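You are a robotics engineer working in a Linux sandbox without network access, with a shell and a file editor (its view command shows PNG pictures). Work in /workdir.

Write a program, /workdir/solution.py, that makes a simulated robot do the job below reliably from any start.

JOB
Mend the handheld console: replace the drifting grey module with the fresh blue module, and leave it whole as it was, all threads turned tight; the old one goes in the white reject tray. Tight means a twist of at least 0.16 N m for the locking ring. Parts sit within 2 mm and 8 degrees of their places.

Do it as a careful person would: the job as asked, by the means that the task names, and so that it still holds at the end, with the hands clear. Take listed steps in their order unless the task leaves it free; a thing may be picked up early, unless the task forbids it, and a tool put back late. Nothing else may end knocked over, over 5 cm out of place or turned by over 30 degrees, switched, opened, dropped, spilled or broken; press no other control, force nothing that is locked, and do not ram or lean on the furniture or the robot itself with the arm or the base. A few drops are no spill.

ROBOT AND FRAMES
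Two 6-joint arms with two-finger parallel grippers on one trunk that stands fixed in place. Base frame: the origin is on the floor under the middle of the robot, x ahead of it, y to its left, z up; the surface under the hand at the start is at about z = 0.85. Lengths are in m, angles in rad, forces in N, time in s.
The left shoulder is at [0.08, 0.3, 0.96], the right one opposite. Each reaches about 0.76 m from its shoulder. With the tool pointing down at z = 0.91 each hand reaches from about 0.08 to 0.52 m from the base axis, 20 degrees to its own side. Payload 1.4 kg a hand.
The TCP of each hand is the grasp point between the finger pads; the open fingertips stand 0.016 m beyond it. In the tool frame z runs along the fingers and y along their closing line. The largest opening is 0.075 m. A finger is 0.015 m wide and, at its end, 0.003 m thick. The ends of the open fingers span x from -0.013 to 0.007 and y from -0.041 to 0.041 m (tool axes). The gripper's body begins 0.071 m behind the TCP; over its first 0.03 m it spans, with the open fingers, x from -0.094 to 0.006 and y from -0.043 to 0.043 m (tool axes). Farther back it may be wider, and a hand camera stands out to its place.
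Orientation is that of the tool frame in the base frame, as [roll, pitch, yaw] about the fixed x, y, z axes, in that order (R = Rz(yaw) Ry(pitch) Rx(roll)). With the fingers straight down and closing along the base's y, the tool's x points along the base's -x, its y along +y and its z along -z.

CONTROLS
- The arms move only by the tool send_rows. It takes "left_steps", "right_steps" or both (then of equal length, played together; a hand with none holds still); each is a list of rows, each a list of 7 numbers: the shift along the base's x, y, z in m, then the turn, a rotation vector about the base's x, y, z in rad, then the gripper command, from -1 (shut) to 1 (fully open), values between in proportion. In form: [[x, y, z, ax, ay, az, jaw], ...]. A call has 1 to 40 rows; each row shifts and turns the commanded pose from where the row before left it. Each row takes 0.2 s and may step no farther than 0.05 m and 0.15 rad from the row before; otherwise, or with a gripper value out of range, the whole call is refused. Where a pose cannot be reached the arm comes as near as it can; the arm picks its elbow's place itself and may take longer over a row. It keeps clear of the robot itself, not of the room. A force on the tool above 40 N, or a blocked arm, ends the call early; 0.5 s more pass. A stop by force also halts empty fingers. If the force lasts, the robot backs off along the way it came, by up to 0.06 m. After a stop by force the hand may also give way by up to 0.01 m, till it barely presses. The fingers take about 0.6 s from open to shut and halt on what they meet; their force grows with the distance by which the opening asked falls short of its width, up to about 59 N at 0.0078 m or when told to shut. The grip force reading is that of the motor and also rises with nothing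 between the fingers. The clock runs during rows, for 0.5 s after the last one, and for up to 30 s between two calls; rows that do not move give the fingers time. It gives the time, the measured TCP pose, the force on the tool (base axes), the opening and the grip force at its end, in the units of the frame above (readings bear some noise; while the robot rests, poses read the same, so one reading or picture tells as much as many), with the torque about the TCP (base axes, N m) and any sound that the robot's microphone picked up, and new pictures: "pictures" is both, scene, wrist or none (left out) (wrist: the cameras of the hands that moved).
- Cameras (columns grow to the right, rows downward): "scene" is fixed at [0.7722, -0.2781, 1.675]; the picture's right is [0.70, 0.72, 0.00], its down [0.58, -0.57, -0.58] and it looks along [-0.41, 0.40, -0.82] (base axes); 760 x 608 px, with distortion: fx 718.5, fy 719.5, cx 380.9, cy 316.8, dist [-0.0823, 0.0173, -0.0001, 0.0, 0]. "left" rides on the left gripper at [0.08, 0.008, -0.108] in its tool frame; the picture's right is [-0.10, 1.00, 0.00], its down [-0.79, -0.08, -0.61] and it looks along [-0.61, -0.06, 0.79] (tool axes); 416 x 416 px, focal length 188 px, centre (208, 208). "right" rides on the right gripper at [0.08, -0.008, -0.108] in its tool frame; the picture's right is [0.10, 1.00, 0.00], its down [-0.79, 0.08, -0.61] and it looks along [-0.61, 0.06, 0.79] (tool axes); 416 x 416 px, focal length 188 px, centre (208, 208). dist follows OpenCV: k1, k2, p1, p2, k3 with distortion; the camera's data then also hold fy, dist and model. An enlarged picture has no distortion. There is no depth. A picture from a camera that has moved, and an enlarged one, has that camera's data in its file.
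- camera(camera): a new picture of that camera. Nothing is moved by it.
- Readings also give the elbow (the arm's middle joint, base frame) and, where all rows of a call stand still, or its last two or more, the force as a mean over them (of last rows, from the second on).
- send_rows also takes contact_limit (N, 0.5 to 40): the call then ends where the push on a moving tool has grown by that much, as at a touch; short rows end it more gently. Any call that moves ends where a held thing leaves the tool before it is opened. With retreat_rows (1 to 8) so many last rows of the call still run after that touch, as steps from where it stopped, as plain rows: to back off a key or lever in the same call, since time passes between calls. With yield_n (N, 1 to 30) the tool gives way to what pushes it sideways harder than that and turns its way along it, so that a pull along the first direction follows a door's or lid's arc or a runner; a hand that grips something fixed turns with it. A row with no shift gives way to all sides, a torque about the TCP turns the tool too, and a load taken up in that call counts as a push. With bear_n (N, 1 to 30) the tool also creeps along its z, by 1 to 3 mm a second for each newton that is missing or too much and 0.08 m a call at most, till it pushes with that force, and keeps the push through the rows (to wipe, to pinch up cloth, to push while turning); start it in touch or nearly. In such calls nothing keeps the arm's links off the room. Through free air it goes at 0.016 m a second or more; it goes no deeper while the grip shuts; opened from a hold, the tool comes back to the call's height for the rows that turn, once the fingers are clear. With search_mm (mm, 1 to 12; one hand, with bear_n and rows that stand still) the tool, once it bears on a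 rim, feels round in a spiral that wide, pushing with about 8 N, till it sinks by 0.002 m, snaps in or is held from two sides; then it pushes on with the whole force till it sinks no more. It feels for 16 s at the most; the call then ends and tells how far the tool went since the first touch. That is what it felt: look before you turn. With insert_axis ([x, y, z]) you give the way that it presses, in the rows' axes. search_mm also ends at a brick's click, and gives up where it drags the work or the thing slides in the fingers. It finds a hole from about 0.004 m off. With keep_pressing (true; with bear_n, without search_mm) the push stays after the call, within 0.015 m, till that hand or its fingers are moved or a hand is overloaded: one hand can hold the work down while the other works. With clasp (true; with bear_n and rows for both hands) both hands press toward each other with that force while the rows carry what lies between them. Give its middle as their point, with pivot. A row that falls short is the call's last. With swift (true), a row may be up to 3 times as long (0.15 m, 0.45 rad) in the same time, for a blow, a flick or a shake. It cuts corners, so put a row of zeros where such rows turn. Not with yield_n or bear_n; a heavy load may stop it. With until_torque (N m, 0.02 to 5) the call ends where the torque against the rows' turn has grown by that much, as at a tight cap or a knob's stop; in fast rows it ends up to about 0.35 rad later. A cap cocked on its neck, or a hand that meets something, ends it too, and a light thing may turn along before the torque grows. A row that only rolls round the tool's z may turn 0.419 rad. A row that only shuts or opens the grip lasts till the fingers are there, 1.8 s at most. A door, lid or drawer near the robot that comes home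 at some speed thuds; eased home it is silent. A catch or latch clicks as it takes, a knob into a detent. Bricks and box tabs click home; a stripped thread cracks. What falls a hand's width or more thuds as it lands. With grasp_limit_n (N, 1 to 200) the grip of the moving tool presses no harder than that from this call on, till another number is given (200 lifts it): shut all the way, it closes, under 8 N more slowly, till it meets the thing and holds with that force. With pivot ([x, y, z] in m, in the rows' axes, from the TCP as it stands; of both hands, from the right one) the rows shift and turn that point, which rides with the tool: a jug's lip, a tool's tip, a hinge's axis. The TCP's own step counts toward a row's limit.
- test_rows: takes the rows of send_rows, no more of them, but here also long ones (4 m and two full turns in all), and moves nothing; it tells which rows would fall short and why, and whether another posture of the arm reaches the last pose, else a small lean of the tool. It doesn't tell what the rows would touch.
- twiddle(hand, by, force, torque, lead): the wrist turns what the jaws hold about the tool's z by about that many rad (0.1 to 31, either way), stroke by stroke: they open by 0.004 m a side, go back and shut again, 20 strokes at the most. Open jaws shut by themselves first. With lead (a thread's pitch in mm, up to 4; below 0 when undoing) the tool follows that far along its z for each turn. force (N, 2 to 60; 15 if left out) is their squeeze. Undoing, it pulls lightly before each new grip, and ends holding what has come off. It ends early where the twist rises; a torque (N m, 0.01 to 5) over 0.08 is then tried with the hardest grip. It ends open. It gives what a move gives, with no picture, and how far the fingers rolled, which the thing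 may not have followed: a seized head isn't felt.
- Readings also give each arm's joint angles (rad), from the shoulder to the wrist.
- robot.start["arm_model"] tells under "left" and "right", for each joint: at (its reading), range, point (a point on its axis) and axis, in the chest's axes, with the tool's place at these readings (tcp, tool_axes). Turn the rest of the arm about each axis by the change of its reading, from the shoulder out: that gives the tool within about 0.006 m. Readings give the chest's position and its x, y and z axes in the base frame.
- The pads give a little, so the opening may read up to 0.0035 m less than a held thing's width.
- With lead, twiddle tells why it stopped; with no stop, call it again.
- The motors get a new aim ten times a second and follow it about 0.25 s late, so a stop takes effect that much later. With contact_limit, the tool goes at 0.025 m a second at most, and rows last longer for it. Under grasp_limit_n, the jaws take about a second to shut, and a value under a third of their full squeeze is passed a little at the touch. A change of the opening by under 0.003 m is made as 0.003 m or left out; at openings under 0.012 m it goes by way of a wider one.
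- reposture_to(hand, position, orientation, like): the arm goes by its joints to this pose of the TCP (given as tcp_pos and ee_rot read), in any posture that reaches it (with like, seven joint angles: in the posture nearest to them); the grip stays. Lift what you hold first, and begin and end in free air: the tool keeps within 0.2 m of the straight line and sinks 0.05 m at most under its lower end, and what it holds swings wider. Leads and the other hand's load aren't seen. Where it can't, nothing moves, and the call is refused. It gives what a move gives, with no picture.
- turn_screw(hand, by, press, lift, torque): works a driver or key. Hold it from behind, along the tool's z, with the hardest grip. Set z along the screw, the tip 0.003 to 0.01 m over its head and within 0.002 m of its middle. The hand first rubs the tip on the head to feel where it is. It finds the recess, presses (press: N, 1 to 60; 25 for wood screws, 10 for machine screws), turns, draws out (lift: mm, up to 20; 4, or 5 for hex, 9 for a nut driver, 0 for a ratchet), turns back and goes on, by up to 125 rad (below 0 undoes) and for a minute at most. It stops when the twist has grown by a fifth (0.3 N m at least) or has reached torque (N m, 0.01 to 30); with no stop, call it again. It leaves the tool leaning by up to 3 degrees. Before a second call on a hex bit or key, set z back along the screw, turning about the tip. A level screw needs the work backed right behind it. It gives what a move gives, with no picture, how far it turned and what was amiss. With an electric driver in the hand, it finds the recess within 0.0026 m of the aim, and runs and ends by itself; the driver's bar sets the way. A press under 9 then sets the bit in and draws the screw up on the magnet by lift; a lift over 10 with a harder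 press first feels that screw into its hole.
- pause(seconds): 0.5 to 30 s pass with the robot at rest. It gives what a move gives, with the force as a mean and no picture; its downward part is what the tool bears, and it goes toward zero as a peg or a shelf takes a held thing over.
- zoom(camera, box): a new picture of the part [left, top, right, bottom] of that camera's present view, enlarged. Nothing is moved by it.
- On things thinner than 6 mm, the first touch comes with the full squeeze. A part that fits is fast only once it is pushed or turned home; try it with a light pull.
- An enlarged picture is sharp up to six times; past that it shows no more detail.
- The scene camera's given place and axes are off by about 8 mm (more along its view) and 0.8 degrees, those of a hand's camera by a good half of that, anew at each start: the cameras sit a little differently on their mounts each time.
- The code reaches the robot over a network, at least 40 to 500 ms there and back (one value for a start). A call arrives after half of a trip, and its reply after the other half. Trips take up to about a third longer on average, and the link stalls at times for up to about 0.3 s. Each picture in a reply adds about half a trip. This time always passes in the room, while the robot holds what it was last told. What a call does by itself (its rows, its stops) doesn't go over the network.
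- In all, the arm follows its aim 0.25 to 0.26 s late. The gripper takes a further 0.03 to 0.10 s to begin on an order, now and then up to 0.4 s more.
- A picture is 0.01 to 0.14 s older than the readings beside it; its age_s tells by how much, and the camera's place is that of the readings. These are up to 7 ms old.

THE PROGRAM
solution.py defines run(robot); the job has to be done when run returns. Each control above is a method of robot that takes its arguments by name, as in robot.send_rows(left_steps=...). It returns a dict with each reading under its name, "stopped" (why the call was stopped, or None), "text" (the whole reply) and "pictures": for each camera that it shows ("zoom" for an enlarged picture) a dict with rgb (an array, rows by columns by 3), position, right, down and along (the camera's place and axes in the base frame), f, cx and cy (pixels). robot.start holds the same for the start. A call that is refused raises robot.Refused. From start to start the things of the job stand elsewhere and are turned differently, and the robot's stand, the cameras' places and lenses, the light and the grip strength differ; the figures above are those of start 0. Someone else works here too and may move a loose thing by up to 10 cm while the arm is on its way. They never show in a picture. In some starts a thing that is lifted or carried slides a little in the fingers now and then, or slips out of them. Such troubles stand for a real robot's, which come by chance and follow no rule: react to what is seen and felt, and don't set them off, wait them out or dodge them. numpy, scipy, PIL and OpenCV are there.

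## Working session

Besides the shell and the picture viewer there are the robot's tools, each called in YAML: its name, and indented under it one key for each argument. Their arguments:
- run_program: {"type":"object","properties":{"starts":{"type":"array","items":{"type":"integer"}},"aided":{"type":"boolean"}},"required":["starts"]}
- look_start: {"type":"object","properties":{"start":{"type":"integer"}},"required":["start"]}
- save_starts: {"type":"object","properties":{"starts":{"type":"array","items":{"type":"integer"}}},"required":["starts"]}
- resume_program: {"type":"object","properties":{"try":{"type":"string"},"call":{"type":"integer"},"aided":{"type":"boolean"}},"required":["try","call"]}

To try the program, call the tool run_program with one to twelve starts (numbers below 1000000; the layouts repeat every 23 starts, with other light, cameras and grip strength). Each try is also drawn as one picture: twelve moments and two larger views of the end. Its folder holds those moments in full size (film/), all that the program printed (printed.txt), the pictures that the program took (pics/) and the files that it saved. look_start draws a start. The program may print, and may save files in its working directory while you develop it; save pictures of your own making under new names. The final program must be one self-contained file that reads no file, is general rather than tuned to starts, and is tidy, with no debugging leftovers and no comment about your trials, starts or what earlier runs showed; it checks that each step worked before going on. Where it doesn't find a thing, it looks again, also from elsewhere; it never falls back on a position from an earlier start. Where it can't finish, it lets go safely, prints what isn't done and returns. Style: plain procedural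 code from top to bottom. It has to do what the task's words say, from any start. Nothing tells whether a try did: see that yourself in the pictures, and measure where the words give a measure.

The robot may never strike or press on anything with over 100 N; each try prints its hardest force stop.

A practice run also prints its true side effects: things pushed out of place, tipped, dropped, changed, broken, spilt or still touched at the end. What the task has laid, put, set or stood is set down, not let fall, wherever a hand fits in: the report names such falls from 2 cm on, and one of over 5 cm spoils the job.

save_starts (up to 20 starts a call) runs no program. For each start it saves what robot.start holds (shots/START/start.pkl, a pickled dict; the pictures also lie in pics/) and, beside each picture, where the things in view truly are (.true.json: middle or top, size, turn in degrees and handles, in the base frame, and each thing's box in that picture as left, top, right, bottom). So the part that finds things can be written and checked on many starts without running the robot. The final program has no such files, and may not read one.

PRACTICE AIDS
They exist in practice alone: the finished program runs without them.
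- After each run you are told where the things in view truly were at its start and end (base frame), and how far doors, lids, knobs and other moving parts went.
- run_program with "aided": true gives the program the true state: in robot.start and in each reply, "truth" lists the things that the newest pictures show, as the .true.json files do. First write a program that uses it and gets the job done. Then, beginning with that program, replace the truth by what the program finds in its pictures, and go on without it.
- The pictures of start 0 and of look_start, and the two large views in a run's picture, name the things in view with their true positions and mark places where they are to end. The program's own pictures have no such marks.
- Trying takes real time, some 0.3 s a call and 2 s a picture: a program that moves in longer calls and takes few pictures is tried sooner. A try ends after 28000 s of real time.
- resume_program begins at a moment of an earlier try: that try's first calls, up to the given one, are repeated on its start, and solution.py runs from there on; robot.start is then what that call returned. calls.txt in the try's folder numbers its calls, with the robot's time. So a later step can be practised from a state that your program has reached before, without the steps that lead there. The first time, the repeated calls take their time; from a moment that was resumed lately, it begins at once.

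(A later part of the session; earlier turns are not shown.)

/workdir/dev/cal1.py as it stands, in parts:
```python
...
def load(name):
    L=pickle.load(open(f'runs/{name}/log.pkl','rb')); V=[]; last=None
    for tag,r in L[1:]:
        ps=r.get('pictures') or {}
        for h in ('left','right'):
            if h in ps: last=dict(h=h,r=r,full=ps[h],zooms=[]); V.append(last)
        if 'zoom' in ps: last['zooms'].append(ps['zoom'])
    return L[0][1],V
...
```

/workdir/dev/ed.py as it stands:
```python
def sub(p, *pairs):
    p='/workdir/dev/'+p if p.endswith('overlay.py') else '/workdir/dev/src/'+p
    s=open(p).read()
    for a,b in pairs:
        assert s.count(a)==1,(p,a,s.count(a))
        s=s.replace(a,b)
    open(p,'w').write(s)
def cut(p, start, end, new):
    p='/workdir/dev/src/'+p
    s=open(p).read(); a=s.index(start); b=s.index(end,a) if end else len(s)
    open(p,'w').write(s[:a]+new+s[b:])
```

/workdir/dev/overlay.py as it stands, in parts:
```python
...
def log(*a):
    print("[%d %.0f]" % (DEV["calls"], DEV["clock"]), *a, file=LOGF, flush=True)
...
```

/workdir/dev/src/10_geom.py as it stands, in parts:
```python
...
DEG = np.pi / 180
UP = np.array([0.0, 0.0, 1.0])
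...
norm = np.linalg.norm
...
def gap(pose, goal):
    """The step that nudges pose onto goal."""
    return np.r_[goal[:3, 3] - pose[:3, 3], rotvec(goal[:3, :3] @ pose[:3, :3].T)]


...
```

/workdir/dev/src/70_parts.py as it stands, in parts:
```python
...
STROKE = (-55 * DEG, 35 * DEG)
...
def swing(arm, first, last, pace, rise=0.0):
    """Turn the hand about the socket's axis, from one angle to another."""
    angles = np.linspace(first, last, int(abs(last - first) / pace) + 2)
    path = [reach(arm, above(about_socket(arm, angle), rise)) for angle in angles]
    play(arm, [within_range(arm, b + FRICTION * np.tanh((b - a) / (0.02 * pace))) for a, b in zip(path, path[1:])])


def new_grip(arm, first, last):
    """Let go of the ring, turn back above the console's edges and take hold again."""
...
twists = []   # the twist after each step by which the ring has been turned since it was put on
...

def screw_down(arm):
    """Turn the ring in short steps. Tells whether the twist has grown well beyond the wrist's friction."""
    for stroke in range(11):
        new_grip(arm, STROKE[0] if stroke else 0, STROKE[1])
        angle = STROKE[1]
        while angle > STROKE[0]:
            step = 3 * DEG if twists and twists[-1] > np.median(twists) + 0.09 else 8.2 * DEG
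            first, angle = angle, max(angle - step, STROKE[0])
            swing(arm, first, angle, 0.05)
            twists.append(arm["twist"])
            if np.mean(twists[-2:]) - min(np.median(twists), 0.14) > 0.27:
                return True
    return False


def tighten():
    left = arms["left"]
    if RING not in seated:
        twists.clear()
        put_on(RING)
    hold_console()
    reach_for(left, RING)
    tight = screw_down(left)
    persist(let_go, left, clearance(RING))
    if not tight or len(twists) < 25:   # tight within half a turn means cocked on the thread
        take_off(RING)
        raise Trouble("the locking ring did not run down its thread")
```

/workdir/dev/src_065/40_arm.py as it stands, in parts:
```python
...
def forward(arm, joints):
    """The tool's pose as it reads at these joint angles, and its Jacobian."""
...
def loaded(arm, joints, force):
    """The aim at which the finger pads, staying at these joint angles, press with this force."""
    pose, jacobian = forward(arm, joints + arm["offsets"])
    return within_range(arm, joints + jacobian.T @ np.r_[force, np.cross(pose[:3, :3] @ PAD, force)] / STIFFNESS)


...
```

run_program:
  starts: [75,76,77,78,79,80,81,82,83,84,85,86]
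  aided: true

```text
start 75: the program ran to its end; ended at 647 s after 368 calls; force stops 0; side effects: none; picture: runs/066_start75/film.png
truly, at the start (base frame, m): fresh blue module middle [0.373, 0.086, 0.861], turned -174.0 degrees; console grip cover middle [0.47, 0.111, 0.874], turned -90.0 degrees; console thumb cap middle [0.482, 0.111, 0.887], turned -90.0 degrees; white reject tray top [0.46, -0.185, 0.854], turned -90.0 degrees; spares tray middle [0.46, 0.225, 0.853], turned -90.0 degrees; white reject tray middle [0.46, -0.185, 0.853], turned -90.0 degrees; board brush middle [0.645, -0.2, 0.867], turned -10.0 degrees; sponge middle [0.65, 0.17, 0.866]; handheld console middle [0.47, 0.02, 0.873], turned -90.0 degrees; flux-stained main board middle [0.663, -0.05, 0.854], turned -90.0 degrees; scrap tray middle [0.77, 0.25, 0.867], turned -90.0 degrees; new joystick module middle [0.746, 0.16, 0.863], turned -90.0 degrees; new joystick module middle [0.746, 0.122, 0.863], turned -90.0 degrees; board tray middle [0.705, -0.05, 0.856], turned -90.0 degrees; parts tray middle [0.77, 0.12, 0.861], turned -90.0 degrees; new thumb cap middle [0.792, 0.16, 0.861], turned -90.0 degrees
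truly, at the end (base frame, m): fresh blue module middle [0.479, 0.111, 0.875], turned -89.0 degrees; locking ring middle [0.479, 0.112, 0.872], turned -40.0 degrees; console thumb cap middle [0.479, 0.112, 0.887], turned -89.0 degrees; drifting grey module middle [0.461, -0.187, 0.865], turned -89.0 degrees; white reject tray top [0.46, -0.185, 0.854], turned -90.0 degrees; spares tray middle [0.46, 0.225, 0.853], turned -90.0 degrees; white reject tray middle [0.46, -0.185, 0.853], turned -90.0 degrees; board brush middle [0.645, -0.2, 0.867], turned -10.0 degrees; rubber stamp middle [0.665, 0.335, 0.889], turned -90.0 degrees; repair ticket middle [0.637, 0.45, 0.85], turned -90.0 degrees; sponge middle [0.65, 0.17, 0.866]; handheld console middle [0.468, 0.021, 0.873], turned -89.0 degrees; flux-stained main board middle [0.663, -0.05, 0.854], turned -90.0 degrees; ink pad middle [0.75, 0.445, 0.858], turned -90.0 degrees; scrap tray middle [0.77, 0.25, 0.867], turned -90.0 degrees; new joystick module middle [0.746, 0.16, 0.863], turned -90.0 degrees
truly, parts that move: flux remover spray trigger turns from 0 (shut) to 20 (open) degrees: -0 at the start, -0 to -0 on the way, -0 at the end
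clock 647 calls 368 cpu 39 ['the blue module was not where it should be@169']

start 76: the program ran to its end; ended at 635 s after 323 calls; force stops 0; side effects: none; picture: runs/066_start76/film.png
truly, at the start (base frame, m): fresh blue module middle [0.461, 0.326, 0.861], turned -71.0 degrees; console grip cover middle [0.47, 0.111, 0.874], turned -90.0 degrees; console thumb cap middle [0.482, 0.111, 0.887], turned -90.0 degrees; white reject tray top [0.46, -0.185, 0.854], turned -90.0 degrees; spares tray middle [0.46, 0.225, 0.853], turned -90.0 degrees; white reject tray middle [0.46, -0.185, 0.853], turned -90.0 degrees; board brush middle [0.645, -0.2, 0.867], turned -10.0 degrees; rubber stamp middle [0.665, 0.335, 0.889], turned -90.0 degrees; sponge middle [0.65, 0.17, 0.866]; handheld console middle [0.47, 0.02, 0.873], turned -90.0 degrees; flux-stained main board middle [0.663, -0.05, 0.854], turned -90.0 degrees; new joystick module middle [0.746, 0.16, 0.863], turned -90.0 degrees; scrap tray middle [0.77, 0.25, 0.867], turned -90.0 degrees; new joystick module middle [0.746, 0.122, 0.863], turned -90.0 degrees; board tray middle [0.705, -0.05, 0.856], turned -90.0 degrees; new joystick module middle [0.746, 0.084, 0.863], turned -90.0 degrees
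truly, at the end (base frame, m): fresh blue module middle [0.478, 0.11, 0.875], turned -90.0 degrees; locking ring middle [0.478, 0.111, 0.872], turned -121.0 degrees; console grip cover middle [0.466, 0.111, 0.874], turned -89.0 degrees; console thumb cap middle [0.478, 0.111, 0.887], turned -90.0 degrees; drifting grey module middle [0.462, -0.178, 0.865], turned -88.0 degrees; white reject tray top [0.46, -0.185, 0.854], turned -90.0 degrees; spares tray middle [0.46, 0.225, 0.853], turned -90.0 degrees; white reject tray middle [0.46, -0.185, 0.853], turned -90.0 degrees; board brush middle [0.645, -0.2, 0.867], turned -10.0 degrees; rubber stamp middle [0.665, 0.335, 0.889], turned -90.0 degrees; repair ticket middle [0.637, 0.45, 0.85], turned -90.0 degrees; sponge middle [0.65, 0.17, 0.866]; handheld console middle [0.467, 0.02, 0.873], turned -89.0 degrees; flux-stained main board middle [0.663, -0.05, 0.854], turned -90.0 degrees; ink pad middle [0.75, 0.445, 0.858], turned -90.0 degrees; scrap tray middle [0.77, 0.25, 0.867], turned -90.0 degrees
clock 635 calls 323 cpu 33 []

start 77: the program ran to its end; ended at 599 s after 329 calls; force stops 0; side effects: none; picture: runs/066_start77/film.png
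truly, at the start (base frame, m): fresh blue module middle [0.509, 0.207, 0.861], turned -55.0 degrees; console grip cover middle [0.42, 0.211, 0.874], turned -90.0 degrees; console thumb cap middle [0.432, 0.211, 0.887], turned -90.0 degrees; white reject tray top [0.41, -0.085, 0.854], turned -90.0 degrees; spares tray middle [0.41, 0.325, 0.853], turned -90.0 degrees; handheld console middle [0.42, 0.12, 0.873], turned -90.0 degrees; sponge middle [0.6, 0.27, 0.866]; white reject tray middle [0.41, -0.085, 0.853], turned -90.0 degrees; rubber stamp middle [0.615, 0.435, 0.889], turned -90.0 degrees; board brush middle [0.595, -0.1, 0.867], turned -10.0 degrees; new joystick module middle [0.696, 0.26, 0.863], turned -90.0 degrees; new joystick module middle [0.696, 0.222, 0.863], turned -90.0 degrees; repair ticket middle [0.587, 0.55, 0.85], turned -90.0 degrees; new joystick module middle [0.696, 0.184, 0.863], turned -90.0 degrees; flux-stained main board middle [0.613, 0.05, 0.854], turned -90.0 degrees; scrap tray middle [0.72, 0.35, 0.867], turned -90.0 degrees
truly, at the end (base frame, m): fresh blue module middle [0.431, 0.21, 0.875], turned -89.0 degrees; console grip cover middle [0.419, 0.211, 0.874], turned -90.0 degrees; console thumb cap middle [0.431, 0.211, 0.887], turned -90.0 degrees; drifting grey module middle [0.412, -0.086, 0.865], turned -90.0 degrees; white reject tray top [0.41, -0.085, 0.854], turned -90.0 degrees; spares tray middle [0.41, 0.325, 0.853], turned -90.0 degrees; handheld console middle [0.419, 0.12, 0.873], turned -90.0 degrees; sponge middle [0.6, 0.27, 0.866]; white reject tray middle [0.41, -0.085, 0.853], turned -90.0 degrees; rubber stamp middle [0.615, 0.435, 0.889], turned -90.0 degrees; board brush middle [0.595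, -0.1, 0.867], turned -10.0 degrees; repair ticket middle [0.587, 0.55, 0.85], turned -90.0 degrees; new joystick module middle [0.696, 0.26, 0.863], turned -90.0 degrees; new joystick module middle [0.696, 0.222, 0.863], turned -90.0 degrees; scrap tray middle [0.72, 0.35, 0.867], turned -90.0 degrees; new joystick module middle [0.696, 0.184, 0.863], turned -90.0 degrees
truly, parts that move: tweezers leg turns from 0 (shut) to 4 (open) degrees: -0 at the start, -0 to -0 on the way, -0 at the end
clock 599 calls 329 cpu 32 []

start 78: the program ran to its end; ended at 626 s after 335 calls; force stops 0; side effects: none; picture: runs/066_start78/film.png
truly, at the start (base frame, m): fresh blue module middle [0.508, 0.242, 0.861], turned 58.0 degrees; console grip cover middle [0.42, 0.061, 0.874], turned -90.0 degrees; console thumb cap middle [0.432, 0.061, 0.887], turned -90.0 degrees; white reject tray top [0.41, -0.235, 0.854], turned -90.0 degrees; white reject tray middle [0.41, -0.235, 0.853], turned -90.0 degrees; spares tray middle [0.41, 0.175, 0.853], turned -90.0 degrees; board brush middle [0.595, -0.25, 0.867], turned -10.0 degrees; rubber stamp middle [0.615, 0.285, 0.889], turned -90.0 degrees; handheld console middle [0.42, -0.03, 0.873], turned -90.0 degrees; sponge middle [0.6, 0.12, 0.866]; flux-stained main board middle [0.613, -0.1, 0.854], turned -90.0 degrees; board tray middle [0.655, -0.1, 0.856], turned -90.0 degrees; scrap tray middle [0.72, 0.2, 0.867], turned -90.0 degrees; worn joystick module middle [0.723, 0.183, 0.863], turned -50.0 degrees; new joystick module middle [0.696, 0.11, 0.863], turned -90.0 degrees; unsoldered main board middle [0.701, -0.1, 0.854], turned -90.0 degrees
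truly, at the end (base frame, m): fresh blue module middle [0.428, 0.061, 0.875], turned -89.0 degrees; console grip cover middle [0.416, 0.062, 0.874], turned -89.0 degrees; console thumb cap middle [0.428, 0.062, 0.887], turned -89.0 degrees; drifting grey module middle [0.411, -0.234, 0.865], turned -89.0 degrees; white reject tray top [0.41, -0.235, 0.854], turned -90.0 degrees; white reject tray middle [0.41, -0.235, 0.853], turned -90.0 degrees; spares tray middle [0.41, 0.175, 0.853], turned -90.0 degrees; board brush middle [0.595, -0.25, 0.867], turned -10.0 degrees; repair ticket middle [0.587, 0.4, 0.85], turned -90.0 degrees; rubber stamp middle [0.615, 0.285, 0.889], turned -90.0 degrees; handheld console middle [0.417, -0.029, 0.873], turned -89.0 degrees; sponge middle [0.6, 0.12, 0.866]; flux-stained main board middle [0.613, -0.1, 0.854], turned -90.0 degrees; ink pad middle [0.7, 0.395, 0.858], turned -90.0 degrees; board tray middle [0.655, -0.1, 0.856], turned -90.0 degrees; worn joystick module middle [0.723, 0.222, 0.863], turned -90.0 degrees
clock 626 calls 335 cpu 34 []

start 79: the program ran to its end; ended at 669 s after 354 calls; force stops 0; side effects: none; picture: runs/066_start79/film.png
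truly, at the start (base frame, m): fresh blue module middle [0.448, 0.319, 0.865], turned -92.0 degrees; console grip cover middle [0.47, 0.161, 0.874], turned -90.0 degrees; console thumb cap middle [0.482, 0.161, 0.887], turned -90.0 degrees; white reject tray top [0.46, -0.135, 0.854], turned -90.0 degrees; spares tray middle [0.465, 0.291, 0.853], turned -129.0 degrees; white reject tray middle [0.46, -0.135, 0.853], turned -90.0 degrees; handheld console middle [0.47, 0.07, 0.873], turned -90.0 degrees; sponge middle [0.65, 0.22, 0.866]; rubber stamp middle [0.665, 0.385, 0.889], turned -90.0 degrees; board brush middle [0.645, -0.15, 0.867], turned -10.0 degrees; repair ticket middle [0.637, 0.5, 0.85], turned -90.0 degrees; new joystick module middle [0.746, 0.21, 0.863], turned -90.0 degrees; new joystick module middle [0.746, 0.172, 0.863], turned -90.0 degrees; scrap tray middle [0.77, 0.3, 0.867], turned -90.0 degrees; worn joystick module middle [0.773, 0.283, 0.863], turned -50.0 degrees; worn joystick module middle [0.773, 0.322, 0.863], turned -90.0 degrees
truly, at the end (base frame, m): fresh blue module middle [0.48, 0.16, 0.875], turned -89.0 degrees; locking ring middle [0.48, 0.161, 0.872], turned -42.0 degrees; console grip cover middle [0.468, 0.161, 0.874], turned -90.0 degrees; console thumb cap middle [0.48, 0.161, 0.887], turned -89.0 degrees; drifting grey module middle [0.46, -0.135, 0.865], turned -90.0 degrees; white reject tray top [0.46, -0.135, 0.854], turned -90.0 degrees; spares tray middle [0.465, 0.291, 0.853], turned -129.0 degrees; white reject tray middle [0.46, -0.135, 0.853], turned -90.0 degrees; handheld console middle [0.469, 0.07, 0.873], turned -90.0 degrees; sponge middle [0.65, 0.22, 0.866]; rubber stamp middle [0.665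, 0.385, 0.889], turned -90.0 degrees; board brush middle [0.645, -0.15, 0.867], turned -10.0 degrees; repair ticket middle [0.637, 0.5, 0.85], turned -90.0 degrees; new joystick module middle [0.746, 0.21, 0.863], turned -90.0 degrees; scrap tray middle [0.77, 0.3, 0.867], turned -90.0 degrees; new joystick module middle [0.746, 0.172, 0.863], turned -90.0 degrees
clock 669 calls 354 cpu 33 []

start 80: the program ran to its end; ended at 758 s after 384 calls; force stops 0; side effects: none; picture: runs/066_start80/film.png
truly, at the start (base frame, m): fresh blue module middle [0.367, 0.061, 0.861], turned 83.0 degrees; console grip cover middle [0.47, 0.211, 0.874], turned -90.0 degrees; console thumb cap middle [0.482, 0.211, 0.887], turned -90.0 degrees; white reject tray top [0.46, -0.085, 0.854], turned -90.0 degrees; spares tray middle [0.46, 0.325, 0.853], turned -90.0 degrees; handheld console middle [0.47, 0.12, 0.873], turned -90.0 degrees; white reject tray middle [0.46, -0.085, 0.853], turned -90.0 degrees; sponge middle [0.65, 0.27, 0.866]; rubber stamp middle [0.665, 0.435, 0.889], turned -90.0 degrees; board brush middle [0.645, -0.1, 0.867], turned -10.0 degrees; repair ticket middle [0.637, 0.55, 0.85], turned -90.0 degrees; new joystick module middle [0.746, 0.26, 0.863], turned -90.0 degrees; new joystick module middle [0.746, 0.222, 0.863], turned -90.0 degrees; flux-stained main board middle [0.663, 0.05, 0.854], turned -90.0 degrees; new joystick module middle [0.746, 0.184, 0.863], turned -90.0 degrees; scrap tray middle [0.77, 0.35, 0.867], turned -90.0 degrees
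truly, at the end (base frame, m): fresh blue module middle [0.485, 0.209, 0.875], turned -90.0 degrees; console grip cover middle [0.473, 0.211, 0.874], turned -91.0 degrees; console thumb cap middle [0.485, 0.21, 0.887], turned -91.0 degrees; drifting grey module middle [0.461, -0.087, 0.865], turned -89.0 degrees; white reject tray top [0.46, -0.085, 0.854], turned -90.0 degrees; spares tray middle [0.46, 0.325, 0.853], turned -90.0 degrees; handheld console middle [0.472, 0.12, 0.873], turned -91.0 degrees; white reject tray middle [0.46, -0.085, 0.853], turned -90.0 degrees; sponge middle [0.65, 0.27, 0.866]; board brush middle [0.645, -0.1, 0.867], turned -10.0 degrees; new joystick module middle [0.746, 0.26, 0.863], turned -90.0 degrees; new joystick module middle [0.746, 0.222, 0.863], turned -90.0 degrees; flux-stained main board middle [0.663, 0.05, 0.854], turned -90.0 degrees; tweezers middle [0.691, -0.568, 0.853], turned -90.0 degrees; new joystick module middle [0.746, 0.184, 0.863], turned -90.0 degrees; scrap tray middle [0.77, 0.35, 0.867], turned -90.0 degrees
truly, parts that move: tweezers leg turns from 0 (shut) to 4 (open) degrees: -0 at the start, -0 to -0 on the way, -0 at the end
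clock 757 calls 384 cpu 35 ['stopped in row 8 (right hand): the arm was blocked (hand on something outside); the commanded pose is now the measured one@39', 'stopped in row 8 (right hand): the arm was blocked (hand on something outside); the commanded pose is now the measured one@49']

start 81: the program ran to its end; ended at 608 s after 329 calls; force stops 0; side effects: none; picture: runs/066_start81/film.png
truly, at the start (base frame, m): fresh blue module middle [0.379, 0.081, 0.861], turned -171.0 degrees; console grip cover middle [0.47, 0.061, 0.874], turned -90.0 degrees; console thumb cap middle [0.482, 0.061, 0.887], turned -90.0 degrees; white reject tray top [0.46, -0.235, 0.854], turned -90.0 degrees; white reject tray middle [0.46, -0.235, 0.853], turned -90.0 degrees; spares tray middle [0.46, 0.175, 0.853], turned -90.0 degrees; board brush middle [0.645, -0.25, 0.867], turned -10.0 degrees; repair ticket middle [0.637, 0.4, 0.85], turned -90.0 degrees; handheld console middle [0.47, -0.03, 0.873], turned -90.0 degrees; rubber stamp middle [0.665, 0.285, 0.889], turned -90.0 degrees; sponge middle [0.65, 0.12, 0.866]; flux-stained main board middle [0.663, -0.1, 0.854], turned -90.0 degrees; ink pad middle [0.75, 0.395, 0.858], turned -90.0 degrees; board tray middle [0.705, -0.1, 0.856], turned -90.0 degrees; worn joystick module middle [0.773, 0.222, 0.863], turned -90.0 degrees; scrap tray middle [0.77, 0.2, 0.867], turned -90.0 degrees
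truly, at the end (base frame, m): fresh blue module middle [0.477, 0.061, 0.875], turned -89.0 degrees; locking ring middle [0.477, 0.062, 0.872], turned -130.0 degrees; console grip cover middle [0.465, 0.062, 0.874], turned -89.0 degrees; console thumb cap middle [0.477, 0.062, 0.887], turned -91.0 degrees; drifting grey module middle [0.461, -0.236, 0.865], turned -90.0 degrees; white reject tray top [0.46, -0.235, 0.854], turned -90.0 degrees; white reject tray middle [0.46, -0.235, 0.853], turned -90.0 degrees; spares tray middle [0.46, 0.175, 0.853], turned -90.0 degrees; handheld console middle [0.467, -0.029, 0.873], turned -89.0 degrees; board brush middle [0.645, -0.25, 0.867], turned -10.0 degrees; repair ticket middle [0.637, 0.4, 0.85], turned -90.0 degrees; rubber stamp middle [0.665, 0.285, 0.889], turned -90.0 degrees; sponge middle [0.65, 0.12, 0.866]; flux-stained main board middle [0.663, -0.1, 0.854], turned -90.0 degrees; ink pad middle [0.75, 0.395, 0.858], turned -90.0 degrees; board tray middle [0.705, -0.1, 0.856], turned -90.0 degrees
clock 608 calls 329 cpu 31 []

start 82: the program ran to its end; ended at 688 s after 335 calls; force stops 0; side effects: none; picture: runs/066_start82/film.png
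truly, at the start (base frame, m): fresh blue module middle [0.379, 0.277, 0.861], turned 89.0 degrees; console grip cover middle [0.47, 0.161, 0.874], turned -90.0 degrees; console thumb cap middle [0.482, 0.161, 0.887], turned -90.0 degrees; white reject tray top [0.46, -0.135, 0.854], turned -90.0 degrees; spares tray middle [0.46, 0.275, 0.853], turned -90.0 degrees; white reject tray middle [0.46, -0.135, 0.853], turned -90.0 degrees; handheld console middle [0.47, 0.07, 0.873], turned -90.0 degrees; sponge middle [0.65, 0.22, 0.866]; rubber stamp middle [0.665, 0.385, 0.889], turned -90.0 degrees; board brush middle [0.645, -0.15, 0.867], turned -10.0 degrees; repair ticket middle [0.637, 0.5, 0.85], turned -90.0 degrees; new joystick module middle [0.746, 0.21, 0.863], turned -90.0 degrees; new joystick module middle [0.746, 0.172, 0.863], turned -90.0 degrees; scrap tray middle [0.77, 0.3, 0.867], turned -90.0 degrees; new joystick module middle [0.746, 0.134, 0.863], turned -90.0 degrees; ink pad middle [0.75, 0.495, 0.858], turned -90.0 degrees
truly, at the end (base frame, m): fresh blue module middle [0.482, 0.162, 0.875], turned -90.0 degrees; locking ring middle [0.482, 0.163, 0.872], turned -120.0 degrees; console grip cover middle [0.47, 0.163, 0.874], turned -90.0 degrees; console thumb cap middle [0.482, 0.163, 0.887], turned -90.0 degrees; drifting grey module middle [0.46, -0.135, 0.865], turned -89.0 degrees; white reject tray top [0.46, -0.135, 0.854], turned -90.0 degrees; spares tray middle [0.46, 0.275, 0.853], turned -90.0 degrees; white reject tray middle [0.46, -0.135, 0.853], turned -90.0 degrees; handheld console middle [0.47, 0.072, 0.873], turned -90.0 degrees; sponge middle [0.65, 0.22, 0.866]; board brush middle [0.645, -0.15, 0.867],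 turned -10.0 degrees; repair ticket middle [0.637, 0.5, 0.85], turned -90.0 degrees; new joystick module middle [0.746, 0.21, 0.863], turned -90.0 degrees; scrap tray middle [0.77, 0.3, 0.867], turned -90.0 degrees; new joystick module middle [0.746, 0.172, 0.863], turned -90.0 degrees; ink pad middle [0.75, 0.495, 0.858], turned -90.0 degrees
clock 688 calls 335 cpu 35 []

start 83: the program ran to its end; ended at 581 s after 330 calls; force stops 0; side effects: none; picture: runs/066_start83/film.png
truly, at the start (base frame, m): fresh blue module middle [0.33, -0.135, 0.861], turned -86.0 degrees; console grip cover middle [0.42, 0.111, 0.874], turned -90.0 degrees; console thumb cap middle [0.432, 0.111, 0.887], turned -90.0 degrees; white reject tray top [0.41, -0.185, 0.854], turned -90.0 degrees; spares tray middle [0.41, 0.225, 0.853], turned -90.0 degrees; white reject tray middle [0.41, -0.185, 0.853], turned -90.0 degrees; board brush middle [0.595, -0.2, 0.867], turned -10.0 degrees; sponge middle [0.6, 0.17, 0.866]; repair ticket middle [0.587, 0.45, 0.85], turned -90.0 degrees; handheld console middle [0.42, 0.02, 0.873], turned -90.0 degrees; ink pad middle [0.7, 0.445, 0.858], turned -90.0 degrees; flux-stained main board middle [0.613, -0.05, 0.854], turned -90.0 degrees; new joystick module middle [0.696, 0.122, 0.863], turned -90.0 degrees; board tray middle [0.655, -0.05, 0.856], turned -90.0 degrees; new joystick module middle [0.696, 0.084, 0.863], turned -90.0 degrees; parts tray middle [0.72, 0.12, 0.861], turned -90.0 degrees
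truly, at the end (base frame, m): fresh blue module middle [0.429, 0.11, 0.875], turned -89.0 degrees; console grip cover middle [0.417, 0.111, 0.874], turned -90.0 degrees; console thumb cap middle [0.429, 0.111, 0.887], turned -88.0 degrees; drifting grey module middle [0.412, -0.184, 0.865], turned -90.0 degrees; white reject tray top [0.41, -0.185, 0.854], turned -90.0 degrees; spares tray middle [0.41, 0.225, 0.853], turned -90.0 degrees; white reject tray middle [0.41, -0.185, 0.853], turned -90.0 degrees; rubber stamp middle [0.615, 0.335, 0.889], turned -90.0 degrees; board brush middle [0.595, -0.2, 0.867], turned -10.0 degrees; sponge middle [0.6, 0.17, 0.866]; handheld console middle [0.418, 0.02, 0.873], turned -89.0 degrees; ink pad middle [0.7, 0.445, 0.858], turned -90.0 degrees; flux-stained main board middle [0.613, -0.05, 0.854], turned -90.0 degrees; scrap tray middle [0.72, 0.25, 0.867], turned -90.0 degrees; new joystick module middle [0.696, 0.122, 0.863], turned -90.0 degrees; board tray middle [0.655, -0.05, 0.856], turned -90.0 degrees
clock 581 calls 330 cpu 32 []

start 84: the program ran to its end; ended at 616 s after 338 calls; force stops 0; side effects: none; picture: runs/066_start84/film.png
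truly, at the start (base frame, m): fresh blue module middle [0.517, 0.078, 0.861], turned 69.0 degrees; console grip cover middle [0.42, 0.061, 0.874], turned -90.0 degrees; console thumb cap middle [0.432, 0.061, 0.887], turned -90.0 degrees; white reject tray top [0.41, -0.235, 0.854], turned -90.0 degrees; white reject tray middle [0.41, -0.235, 0.853], turned -90.0 degrees; spares tray middle [0.41, 0.175, 0.853], turned -90.0 degrees; board brush middle [0.595, -0.25, 0.867], turned -10.0 degrees; rubber stamp middle [0.615, 0.285, 0.889], turned -90.0 degrees; repair ticket middle [0.587, 0.4, 0.85], turned -90.0 degrees; handheld console middle [0.42, -0.03, 0.873], turned -90.0 degrees; sponge middle [0.6, 0.12, 0.866]; flux-stained main board middle [0.613, -0.1, 0.854], turned -90.0 degrees; board tray middle [0.655, -0.1, 0.856], turned -90.0 degrees; scrap tray middle [0.72, 0.2, 0.867], turned -90.0 degrees; worn joystick module middle [0.723, 0.183, 0.863], turned -50.0 degrees; new joystick module middle [0.696, 0.11, 0.863], turned -90.0 degrees
truly, at the end (base frame, m): fresh blue module middle [0.428, 0.06, 0.875], turned -89.0 degrees; console grip cover middle [0.416, 0.061, 0.874], turned -89.0 degrees; console thumb cap middle [0.428, 0.061, 0.887], turned -90.0 degrees; drifting grey module middle [0.41, -0.235, 0.865], turned -89.0 degrees; white reject tray top [0.41, -0.235, 0.854], turned -90.0 degrees; white reject tray middle [0.41, -0.235, 0.853], turned -90.0 degrees; spares tray middle [0.41, 0.175, 0.853], turned -90.0 degrees; board brush middle [0.595, -0.25, 0.867], turned -10.0 degrees; repair ticket middle [0.587, 0.4, 0.85], turned -90.0 degrees; rubber stamp middle [0.615, 0.285, 0.889], turned -90.0 degrees; handheld console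 middle [0.418, -0.03, 0.873], turned -89.0 degrees; sponge middle [0.6, 0.12, 0.866]; flux-stained main board middle [0.613, -0.1, 0.854], turned -90.0 degrees; ink pad middle [0.7, 0.395, 0.858], turned -90.0 degrees; board tray middle [0.655, -0.1, 0.856], turned -90.0 degrees; scrap tray middle [0.72, 0.2, 0.867], turned -90.0 degrees
clock 616 calls 338 cpu 36 []

start 85: the program ran to its end; ended at 611 s after 329 calls; force stops 0; side effects: none; picture: runs/066_start85/film.png
truly, at the start (base frame, m): fresh blue module middle [0.336, 0.139, 0.861], turned -115.0 degrees; console grip cover middle [0.42, 0.111, 0.874], turned -90.0 degrees; console thumb cap middle [0.432, 0.111, 0.887], turned -90.0 degrees; white reject tray top [0.41, -0.185, 0.854], turned -90.0 degrees; spares tray middle [0.41, 0.225, 0.853], turned -90.0 degrees; white reject tray middle [0.41, -0.185, 0.853], turned -90.0 degrees; rubber stamp middle [0.615, 0.335, 0.889], turned -90.0 degrees; board brush middle [0.595, -0.2, 0.867], turned -10.0 degrees; sponge middle [0.6, 0.17, 0.866]; repair ticket middle [0.587, 0.45, 0.85], turned -90.0 degrees; handheld console middle [0.42, 0.02, 0.873], turned -90.0 degrees; ink pad middle [0.7, 0.445, 0.858], turned -90.0 degrees; scrap tray middle [0.72, 0.25, 0.867], turned -90.0 degrees; worn joystick module middle [0.723, 0.272, 0.863], turned -90.0 degrees; flux-stained main board middle [0.613, -0.05, 0.854], turned -90.0 degrees; new joystick module middle [0.696, 0.16, 0.863], turned -90.0 degrees
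truly, at the end (base frame, m): fresh blue module middle [0.429, 0.111, 0.875], turned -90.0 degrees; locking ring middle [0.429, 0.112, 0.872], turned -121.0 degrees; console grip cover middle [0.417, 0.112, 0.874], turned -90.0 degrees; console thumb cap middle [0.429, 0.112, 0.887], turned -96.0 degrees; drifting grey module middle [0.41, -0.186, 0.865], turned -90.0 degrees; white reject tray top [0.41, -0.185, 0.854], turned -90.0 degrees; spares tray middle [0.41, 0.225, 0.853], turned -90.0 degrees; white reject tray middle [0.41, -0.185, 0.853], turned -90.0 degrees; rubber stamp middle [0.615, 0.335, 0.889], turned -90.0 degrees; board brush middle [0.595, -0.2, 0.867], turned -10.0 degrees; repair ticket middle [0.587, 0.45, 0.85], turned -90.0 degrees; sponge middle [0.6, 0.17, 0.866]; handheld console middle [0.418, 0.02, 0.873], turned -89.0 degrees; ink pad middle [0.7, 0.445, 0.858], turned -90.0 degrees; flux-stained main board middle [0.613, -0.05, 0.854], turned -90.0 degrees; worn joystick module middle [0.723, 0.272, 0.863], turned -90.0 degrees
clock 611 calls 329 cpu 33 ['the locking ring was not where it should be@178']

start 86: the program ran to its end; ended at 704 s after 330 calls; force stops 0; side effects: none; picture: runs/066_start86/film.png
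truly, at the start (base frame, m): fresh blue module middle [0.377, 0.031, 0.861], turned -139.0 degrees; console grip cover middle [0.47, 0.111, 0.874], turned -90.0 degrees; console thumb cap middle [0.482, 0.111, 0.887], turned -90.0 degrees; white reject tray top [0.46, -0.185, 0.854], turned -90.0 degrees; spares tray middle [0.46, 0.225, 0.853], turned -90.0 degrees; white reject tray middle [0.46, -0.185, 0.853], turned -90.0 degrees; board brush middle [0.645, -0.2, 0.867], turned -10.0 degrees; sponge middle [0.65, 0.17, 0.866]; handheld console middle [0.47, 0.02, 0.873], turned -90.0 degrees; flux-stained main board middle [0.663, -0.05, 0.854], turned -90.0 degrees; scrap tray middle [0.77, 0.25, 0.867], turned -90.0 degrees; board tray middle [0.705, -0.05, 0.856], turned -90.0 degrees; new joystick module middle [0.746, 0.084, 0.863], turned -90.0 degrees; parts tray middle [0.77, 0.12, 0.861], turned -90.0 degrees; new thumb cap middle [0.792, 0.16, 0.861], turned -90.0 degrees; unsoldered main board middle [0.751, -0.05, 0.854], turned -90.0 degrees
truly, at the end (base frame, m): fresh blue module middle [0.479, 0.112, 0.875], turned -90.0 degrees; console grip cover middle [0.467, 0.113, 0.874], turned -89.0 degrees; console thumb cap middle [0.479, 0.113, 0.887], turned -91.0 degrees; drifting grey module middle [0.461, -0.185, 0.865], turned -90.0 degrees; white reject tray top [0.46, -0.185, 0.854], turned -90.0 degrees; spares tray middle [0.46, 0.225, 0.853], turned -90.0 degrees; white reject tray middle [0.46, -0.185, 0.853], turned -90.0 degrees; rubber stamp middle [0.665, 0.335, 0.889], turned -90.0 degrees; board brush middle [0.645, -0.2, 0.867], turned -10.0 degrees; handheld console middle [0.468, 0.022, 0.873], turned -89.0 degrees;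 sponge middle [0.65, 0.17, 0.866]; ink pad middle [0.75, 0.445, 0.858], turned -90.0 degrees; flux-stained main board middle [0.663, -0.05, 0.854], turned -90.0 degrees; scrap tray middle [0.77, 0.25, 0.867], turned -90.0 degrees
clock 704 calls 330 cpu 33 []
```

```bash
cd /workdir; cat > dev/chk.sh <<'EOF'
#!/bin/bash
# chk.sh RUNPREFIX : last known truth and the twist for each start
for r in /workdir/runs/$1_start*; do
  echo -n "$(basename $r): snaps $(grep -c snap $r/log.txt) | "
  grep "END" $r/log.txt | tr ';' '\n' | grep -E "blue|locking|grip cover|console thumb|grey" | sed -E 's/.*END//; s/ *(fresh|drifting|console|locking|grip|thumb|module) *//g; s/ y[-0-9.]+//; s/\(old\)/*/' | tr '\n' ' '
  awk '/STEP 8/,/STEP 9/' $r/log.txt | grep swing | awk '{a[NR]=$6} END {printf "| n %d tw %s %s %s\n", NR, a[NR-2], a[NR-1], a[NR]}'
done
EOF
chmod +x dev/chk.sh; dev/chk.sh 066
```

```text
066_start75: snaps 3 | blue[479, 111, 875] t0* cover [467, 112, 874] t0* cap [479, 112, 887] t0* ring [479, 112, 872] t0* grey[461, -187, 865] t0* | n 67 tw -0.05 0.32 0.59
066_start76: snaps 3 | blue[478, 110, 875] t0* cover [466, 111, 874] t0* cap [478, 111, 887] t0* ring [478, 111, 872] t0* grey[462, -178, 865] t0* | n 63 tw 0.33 0.33 0.56
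066_start77: snaps 3 | blue[431, 210, 875] t0* cover [419, 211, 874] t0* cap [431, 211, 887] t0* ring [431, 211, 872] t0* grey[412, -86, 865] t0* | n 63 tw 0.30 0.37 0.40
066_start78: snaps 3 | blue[428, 61, 875] t0* cover [416, 62, 874] t0* cap [428, 62, 887] t0* ring [428, 62, 872] t0* grey[411, -234, 865] t0* | n 64 tw 0.31 0.34 0.49
066_start79: snaps 3 | blue[480, 160, 875] t0* cover [468, 161, 874] t0* cap [480, 161, 887] t0* ring [480, 161, 872] t0* grey[460, -135, 865] t0* | n 66 tw 0.35 0.39 0.75
066_start80: snaps 3 | blue[485, 209, 875] t0* cover [473, 211, 874] t0* cap [485, 210, 887] t0* ring [485, 210, 872] t0* grey[461, -87, 865] t0* | n 67 tw -0.06 0.38 0.85
066_start81: snaps 3 | blue[477, 61, 875] t0* cover [465, 62, 874] t0* cap [477, 62, 887] t0* ring [477, 62, 872] t0* grey[461, -236, 865] t0* | n 65 tw -0.07 0.29 0.69
066_start82: snaps 3 | blue[482, 162, 875] t0* cover [470, 163, 874] t0* cap [482, 163, 887] t0* ring [482, 163, 872] t0* grey[460, -135, 865] t0* | n 65 tw 0.33 0.33 0.74
066_start83: snaps 3 | blue[429, 110, 875] t0* cover [417, 111, 874] t0* cap [429, 111, 887] t0* ring [429, 111, 872] t0* grey[412, -184, 865] t0* | n 64 tw 0.33 0.38 0.52
066_start84: snaps 3 | blue[428, 60, 875] t0* cover [416, 61, 874] t0* cap [428, 61, 887] t0* ring [428, 61, 872] t0* grey[410, -235, 865] t0* | n 60 tw 0.30 0.34 0.39
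066_start85: snaps 3 | blue[429, 111, 875] t0* cover [417, 112, 874] t0* cap [429, 112, 887] t0* ring [429, 112, 872] t0* grey[410, -186, 865] t0* | n 63 tw 0.37 0.33 0.63
066_start86: snaps 3 | blue[479, 112, 875] t0* cover [467, 113, 874] t0* cap [479, 113, 887] t0* ring [479, 113, 872] t0* grey[461, -185, 865] t0* | n 64 tw 0.24 0.39 0.38
```

View /workdir/runs/066_start75/film.png

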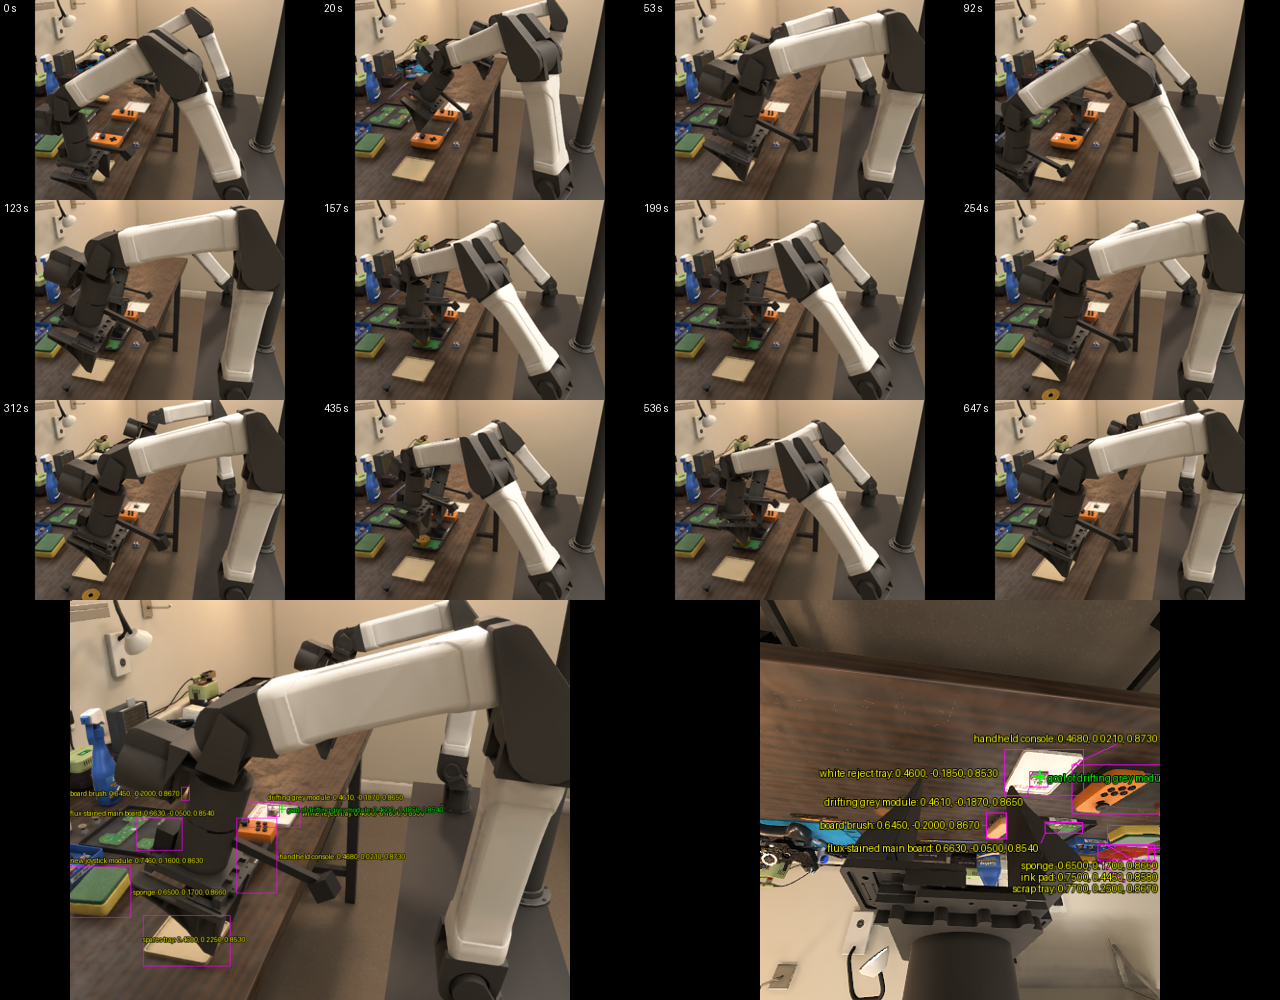

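```bash
cd /workdir/dev; cp -r src src_066; cat > /tmp/e.py <<'EOF'
import sys; sys.path.insert(0, "/workdir/dev")
from ed import sub, cut
cut("70_parts.py", "def screw_down(arm):", "def tighten():", '''def screw_down(arm):
    """Turn the ring in steps that get shorter as the twist grows. Tells whether it has grown well beyond the
    wrist's friction."""
    for stroke in range(11):
        new_grip(arm, STROKE[0] if stroke else 0, STROKE[1])
        angle = STROKE[1]
        while angle > STROKE[0]:
            growth = max(twists[-2:]) - np.median(twists) if twists else 0
            first, angle = angle, max(angle - np.interp(growth, [0.07, 0.1, 0.22], [8.2, 3.5, 1.3]) * DEG, STROKE[0])
            swing(arm, first, angle, 0.05)
            twists.append(arm["twist"])
            if np.mean(twists[-2:]) - min(np.median(twists), 0.14) > 0.26:
                return True
    return False


''')
sub("70_parts.py", ('len(twists) < 25:   # tight within half a turn means cocked on the thread', 'len(twists) < 33:   # tight so soon means cocked on the thread'))
EOF
python3 /tmp/e.py; cd ..; dev/build.sh dev/full.py; awk 'length > 120 {print FILENAME": "FNR": "length}' dev/src/*.py; grep -il "crack" runs/0[456]*/log.txt | head; dev/lg.sh 066_start80 30 56 . 150 | head -40
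```

```text
1799 solution.py
[30 71] rec#11 RIGHT_GRIP q=0.93 (481.4 40.2 864.5 | -0.3 0.4 1.1) d(0.1 0.5 0.5 | -0.3 0.4 -0.0)
[31 75] move r pads [468.2 39.3 943.7] w 75.1 F -1.6 err (-0.2 -0.6 -0.3 | 0.0 0.3 -0.0)
[32 75] rec#12 RIGHT_GRIP q=0.98 (480.9 39.7 864.5 | -0.6 -0.2 1.0) d(0.4 -0.4 0.5 | -0.6 -0.2 -0.4)
[32 75] calibrate right (480.0 39.9 864.0 | 0.0 0.0 0.9) offs [ 0. -0. 0.008 -0.009 -0.045 0.027] mount (2.2 1.2 -3.9 | 0.3 -0.1 -0.0)
[32 75] ==== STEP 1 take off the thumb cap | blue module [367, 61, 861] y83.0 t0; cover [470, 211, 874] y-90.0 t0; cap [482, 211, 887] y-90.0 t0; cons
[33 79] travel l pads [455.3 404.1 984.3] w 75.1 F -1.7 err (0.1 -1.3 -0.7 | -0.2 0.1 -0.3)
[34 79] wide_view
[34 79] bare_spots 130 (484.2 413.6 850.0 | 0.0 0.0 -0.9)
[35 84] travel r pads [457.7 89.4 913.6] w 0.0 F -1.7 err (-1.2 0.6 -4.4 | -0.5 0.1 0.0)
[36 84] fit#13 RIGHT_GRIP q=0.97 (470.1 23.3 864.3 | 0.1 -0.0 -1.0) d(0.1 0.5 0.3 | 0.1 -0.0 -0.0)
[36 84] look_at_console (472.9 204.8 864.0 | 0.0 0.0 -0.9) cover [470, 211, 874] y-90.0 t0; cap [482, 211, 887] y-90.0 t0; console [470, 120, 873] y-9
[37 86] move r pads [458.1 90.3 896.2] w 0.0 F -2.2 err (-1.0 1.3 3.2 | -0.1 -0.2 0.1)
[39 91] >> stopped in row 8 (right hand): the arm was blocked (hand on something outside); the commanded pose is now the measured one stopped in row 8
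[39 91] !! TROUBLE in hold_console : stopped in row 8 (right hand): the arm was blocked (hand on something outside); the commanded pose is now the mea
[41 95] travel l pads [360.1 321. 961. ] w 75.1 F -1.9 err (0.1 1.0 1.0 | -0.0 -0.0 -0.0)
[44 104] travel r pads [ 354.5 -324.3 956.3] w 14.9 F -2.2 err (-5.5 -4.0 -3.7 | -1.7 0.1 -0.5)
[45 110] travel r pads [458.1 85.6 913.5] w 0.0 F -1.4 err (-0.9 -3.2 -4.4 | -0.9 0.2 -0.2)
[46 110] fit#14 RIGHT_GRIP q=0.96 (469.8 21.0 864.4 | 0.1 -0.1 -0.8) d(-0.2 -1.7 0.4 | 0.1 -0.1 0.1)
[46 110] look_at_console (472.9 204.8 864.0 | 0.0 0.0 -0.9) cover [470, 208, 874] y-90.0 t0; cap [482, 208, 887] y-90.0 t0; console [470, 117, 873] y-
[47 112] move r pads [458.8 87. 891.8] w 0.0 F 1.1 err (-0.2 -1.8 -1.1 | -0.6 0.2 -0.1)
[49 117] >> stopped in row 8 (right hand): the arm was blocked (hand on something outside); the commanded pose is now the measured one stopped in row 
[49 117] !! TROUBLE in hold_console : stopped in row 8 (right hand): the arm was blocked (hand on something outside); the commanded pose is now the me
[52 126] travel r pads [ 356. -321.8 955.1] w 14.9 F 0.2 err (-4.0 -1.6 -4.9 | -1.4 0.1 -0.2)
[54 132] travel r pads [457.8 85.5 909.8] w 0.0 F -2.2 err (-1.1 -3.3 -8.1 | -1.2 0.6 0.0)
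[55 132] fit#15 RIGHT_GRIP q=0.97 (469.2 20.1 864.5 | 0.1 -0.0 -0.6) d(-0.8 -2.7 0.5 | 0.1 -0.0 0.3)
[55 132] look_at_console (472.9 204.8 864.0 | 0.0 0.0 -0.9) cover [470, 207, 874] y-90.0 t0; cap [482, 207, 887] y-90.0 t0; console [470, 116, 873] y-
[56 134] move r pads [458.9 87.6 893.4] w 0.0 F -0.3 err (-0.1 -1.3 0.4 | -0.2 0.1 -0.0)
```

```bash
cd /workdir; cat dev/w.py | head -20; cat > /tmp/b.py <<'EOF'
import glob, pickle
exec("".join(open(f).read() for f in sorted(glob.glob("/workdir/dev/src/*.py"))))
for d in sorted(glob.glob("/workdir/runs/066_start*") + glob.glob("/workdir/runs/048_start3[34]") + glob.glob("/workdir/runs/059_start57")):
    for n in (2, 3, 4):
        cp = pickle.load(open(d + "/cp_%d.pkl" % n, "rb")); r = cp["arms"]["right"]
        if r["presses"]:
            g = gap(forward(r, r["joints"])[0], forward(r, r["aim"])[0])
            a = loaded(r, r["touch"], -r["force"] * UP); g2 = gap(forward(r, r["touch"])[0], forward(r, a)[0])
            a3 = loaded(r, r["touch"], -23 * UP); g3 = gap(forward(r, r["touch"])[0], forward(r, a3)[0])
            print(d[-11:], n, (cp["world"]["places"]["console"][:2, 3] * 1e3).round(), "F", r["force"], r["push"], "gap %.1f %.3f" % (norm(g[:3]) * 1e3, norm(g[3:])), "plan %.1f %.3f" % (norm(g2[:3]) * 1e3, norm(g2[3:])), "at23 %.1f %.3f" % (norm(g3[:3]) * 1e3, norm(g3[3:])), (a - r["touch"]).round(3))
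            break
EOF
python3 /tmp/b.py
```

```text
import pickle,cv2,numpy as np,glob,sys,os
src=''.join(open(f).read() for f in sorted(glob.glob('/workdir/dev/src/*.py')))
exec(src)
np.set_printoptions(precision=3,suppress=True,linewidth=200)
def wide(run,n):
    d=pickle.load(open(f'/workdir/runs/{run}/wide/{n:03d}.pkl','rb')) if isinstance(n,int) else pickle.load(open(n,'rb'))
    d['pic']['smooth']=d['pic']['smooth'].astype(np.float32)
    places.clear(); places.update(d['places'])
    return d['arm'],d['pic'],d['truth']
048_start33 2 [475. 164.] F 23 20.5 gap 124.4 0.378 plan 131.9 0.396 at23 131.9 0.396 [ 0.     0.144  0.089  0.141  0.146 -0.039]
048_start34 2 [473. 201.] F 18.0 18.0 gap 123.1 0.367 plan 127.3 0.383 at23 160.3 0.490 [ 0.     0.124  0.077  0.167  0.122 -0.04 ]
059_start57 2 [472. 202.] F 20.5 21.4 gap 136.3 0.401 plan 143.9 0.435 at23 160.3 0.488 [ 0.     0.141  0.088  0.188  0.14  -0.045]
066_start75 2 [483. 109.] F 23 21.6 gap 114.3 0.346 plan 119.6 0.372 at23 119.6 0.372 [ 0.     0.139  0.086  0.118  0.155 -0.039]
066_start76 2 [486. 107.] F 23 20.5 gap 114.6 0.350 plan 119.9 0.367 at23 119.9 0.367 [ 0.     0.136  0.086  0.12   0.154 -0.039]
066_start77 2 [420. 211.] F 23 20.9 gap 129.5 0.397 plan 137.7 0.422 at23 137.7 0.422 [ 0.     0.145  0.092  0.165  0.134 -0.039]
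066_start78 2 [421.  62.] F 23 23.0 gap 97.1 0.312 plan 102.9 0.339 at23 102.9 0.339 [ 0.     0.115  0.081  0.11   0.158 -0.039]
066_start79 2 [475. 163.] F 23 20.6 gap 125.6 0.375 plan 132.0 0.396 at23 132.0 0.396 [ 0.     0.143  0.089  0.142  0.146 -0.039]
066_start80 2 [473. 201.] F 18.0 19.4 gap 124.3 0.368 plan 127.1 0.381 at23 160.0 0.488 [ 0.     0.124  0.077  0.165  0.123 -0.04 ]
066_start81 2 [493.  64.] F 23 21.1 gap 103.0 0.326 plan 110.2 0.346 at23 110.2 0.346 [ 0.     0.129  0.083  0.101  0.16  -0.039]
066_start82 2 [487. 161.] F 23 21.9 gap 131.0 0.402 plan 137.4 0.428 at23 137.4 0.428 [ 0.     0.149  0.092  0.163  0.159 -0.045]
066_start83 2 [428. 109.] F 23 20.9 gap 107.9 0.347 plan 115.0 0.372 at23 115.0 0.372 [ 0.     0.124  0.085  0.135  0.149 -0.039]
066_start84 2 [420.  58.] F 23 21.2 gap 96.2 0.314 plan 101.9 0.339 at23 101.9 0.339 [ 0.     0.118  0.082  0.107  0.159 -0.039]
066_start85 2 [439. 108.] F 23 21.5 gap 108.1 0.348 plan 114.1 0.373 at23 114.1 0.373 [ 0.     0.127  0.086  0.133  0.15  -0.039]
066_start86 2 [494. 120.] F 23 22.0 gap 114.2 0.352 plan 119.5 0.372 at23 119.5 0.372 [ 0.     0.138  0.086  0.12   0.154 -0.039]
```

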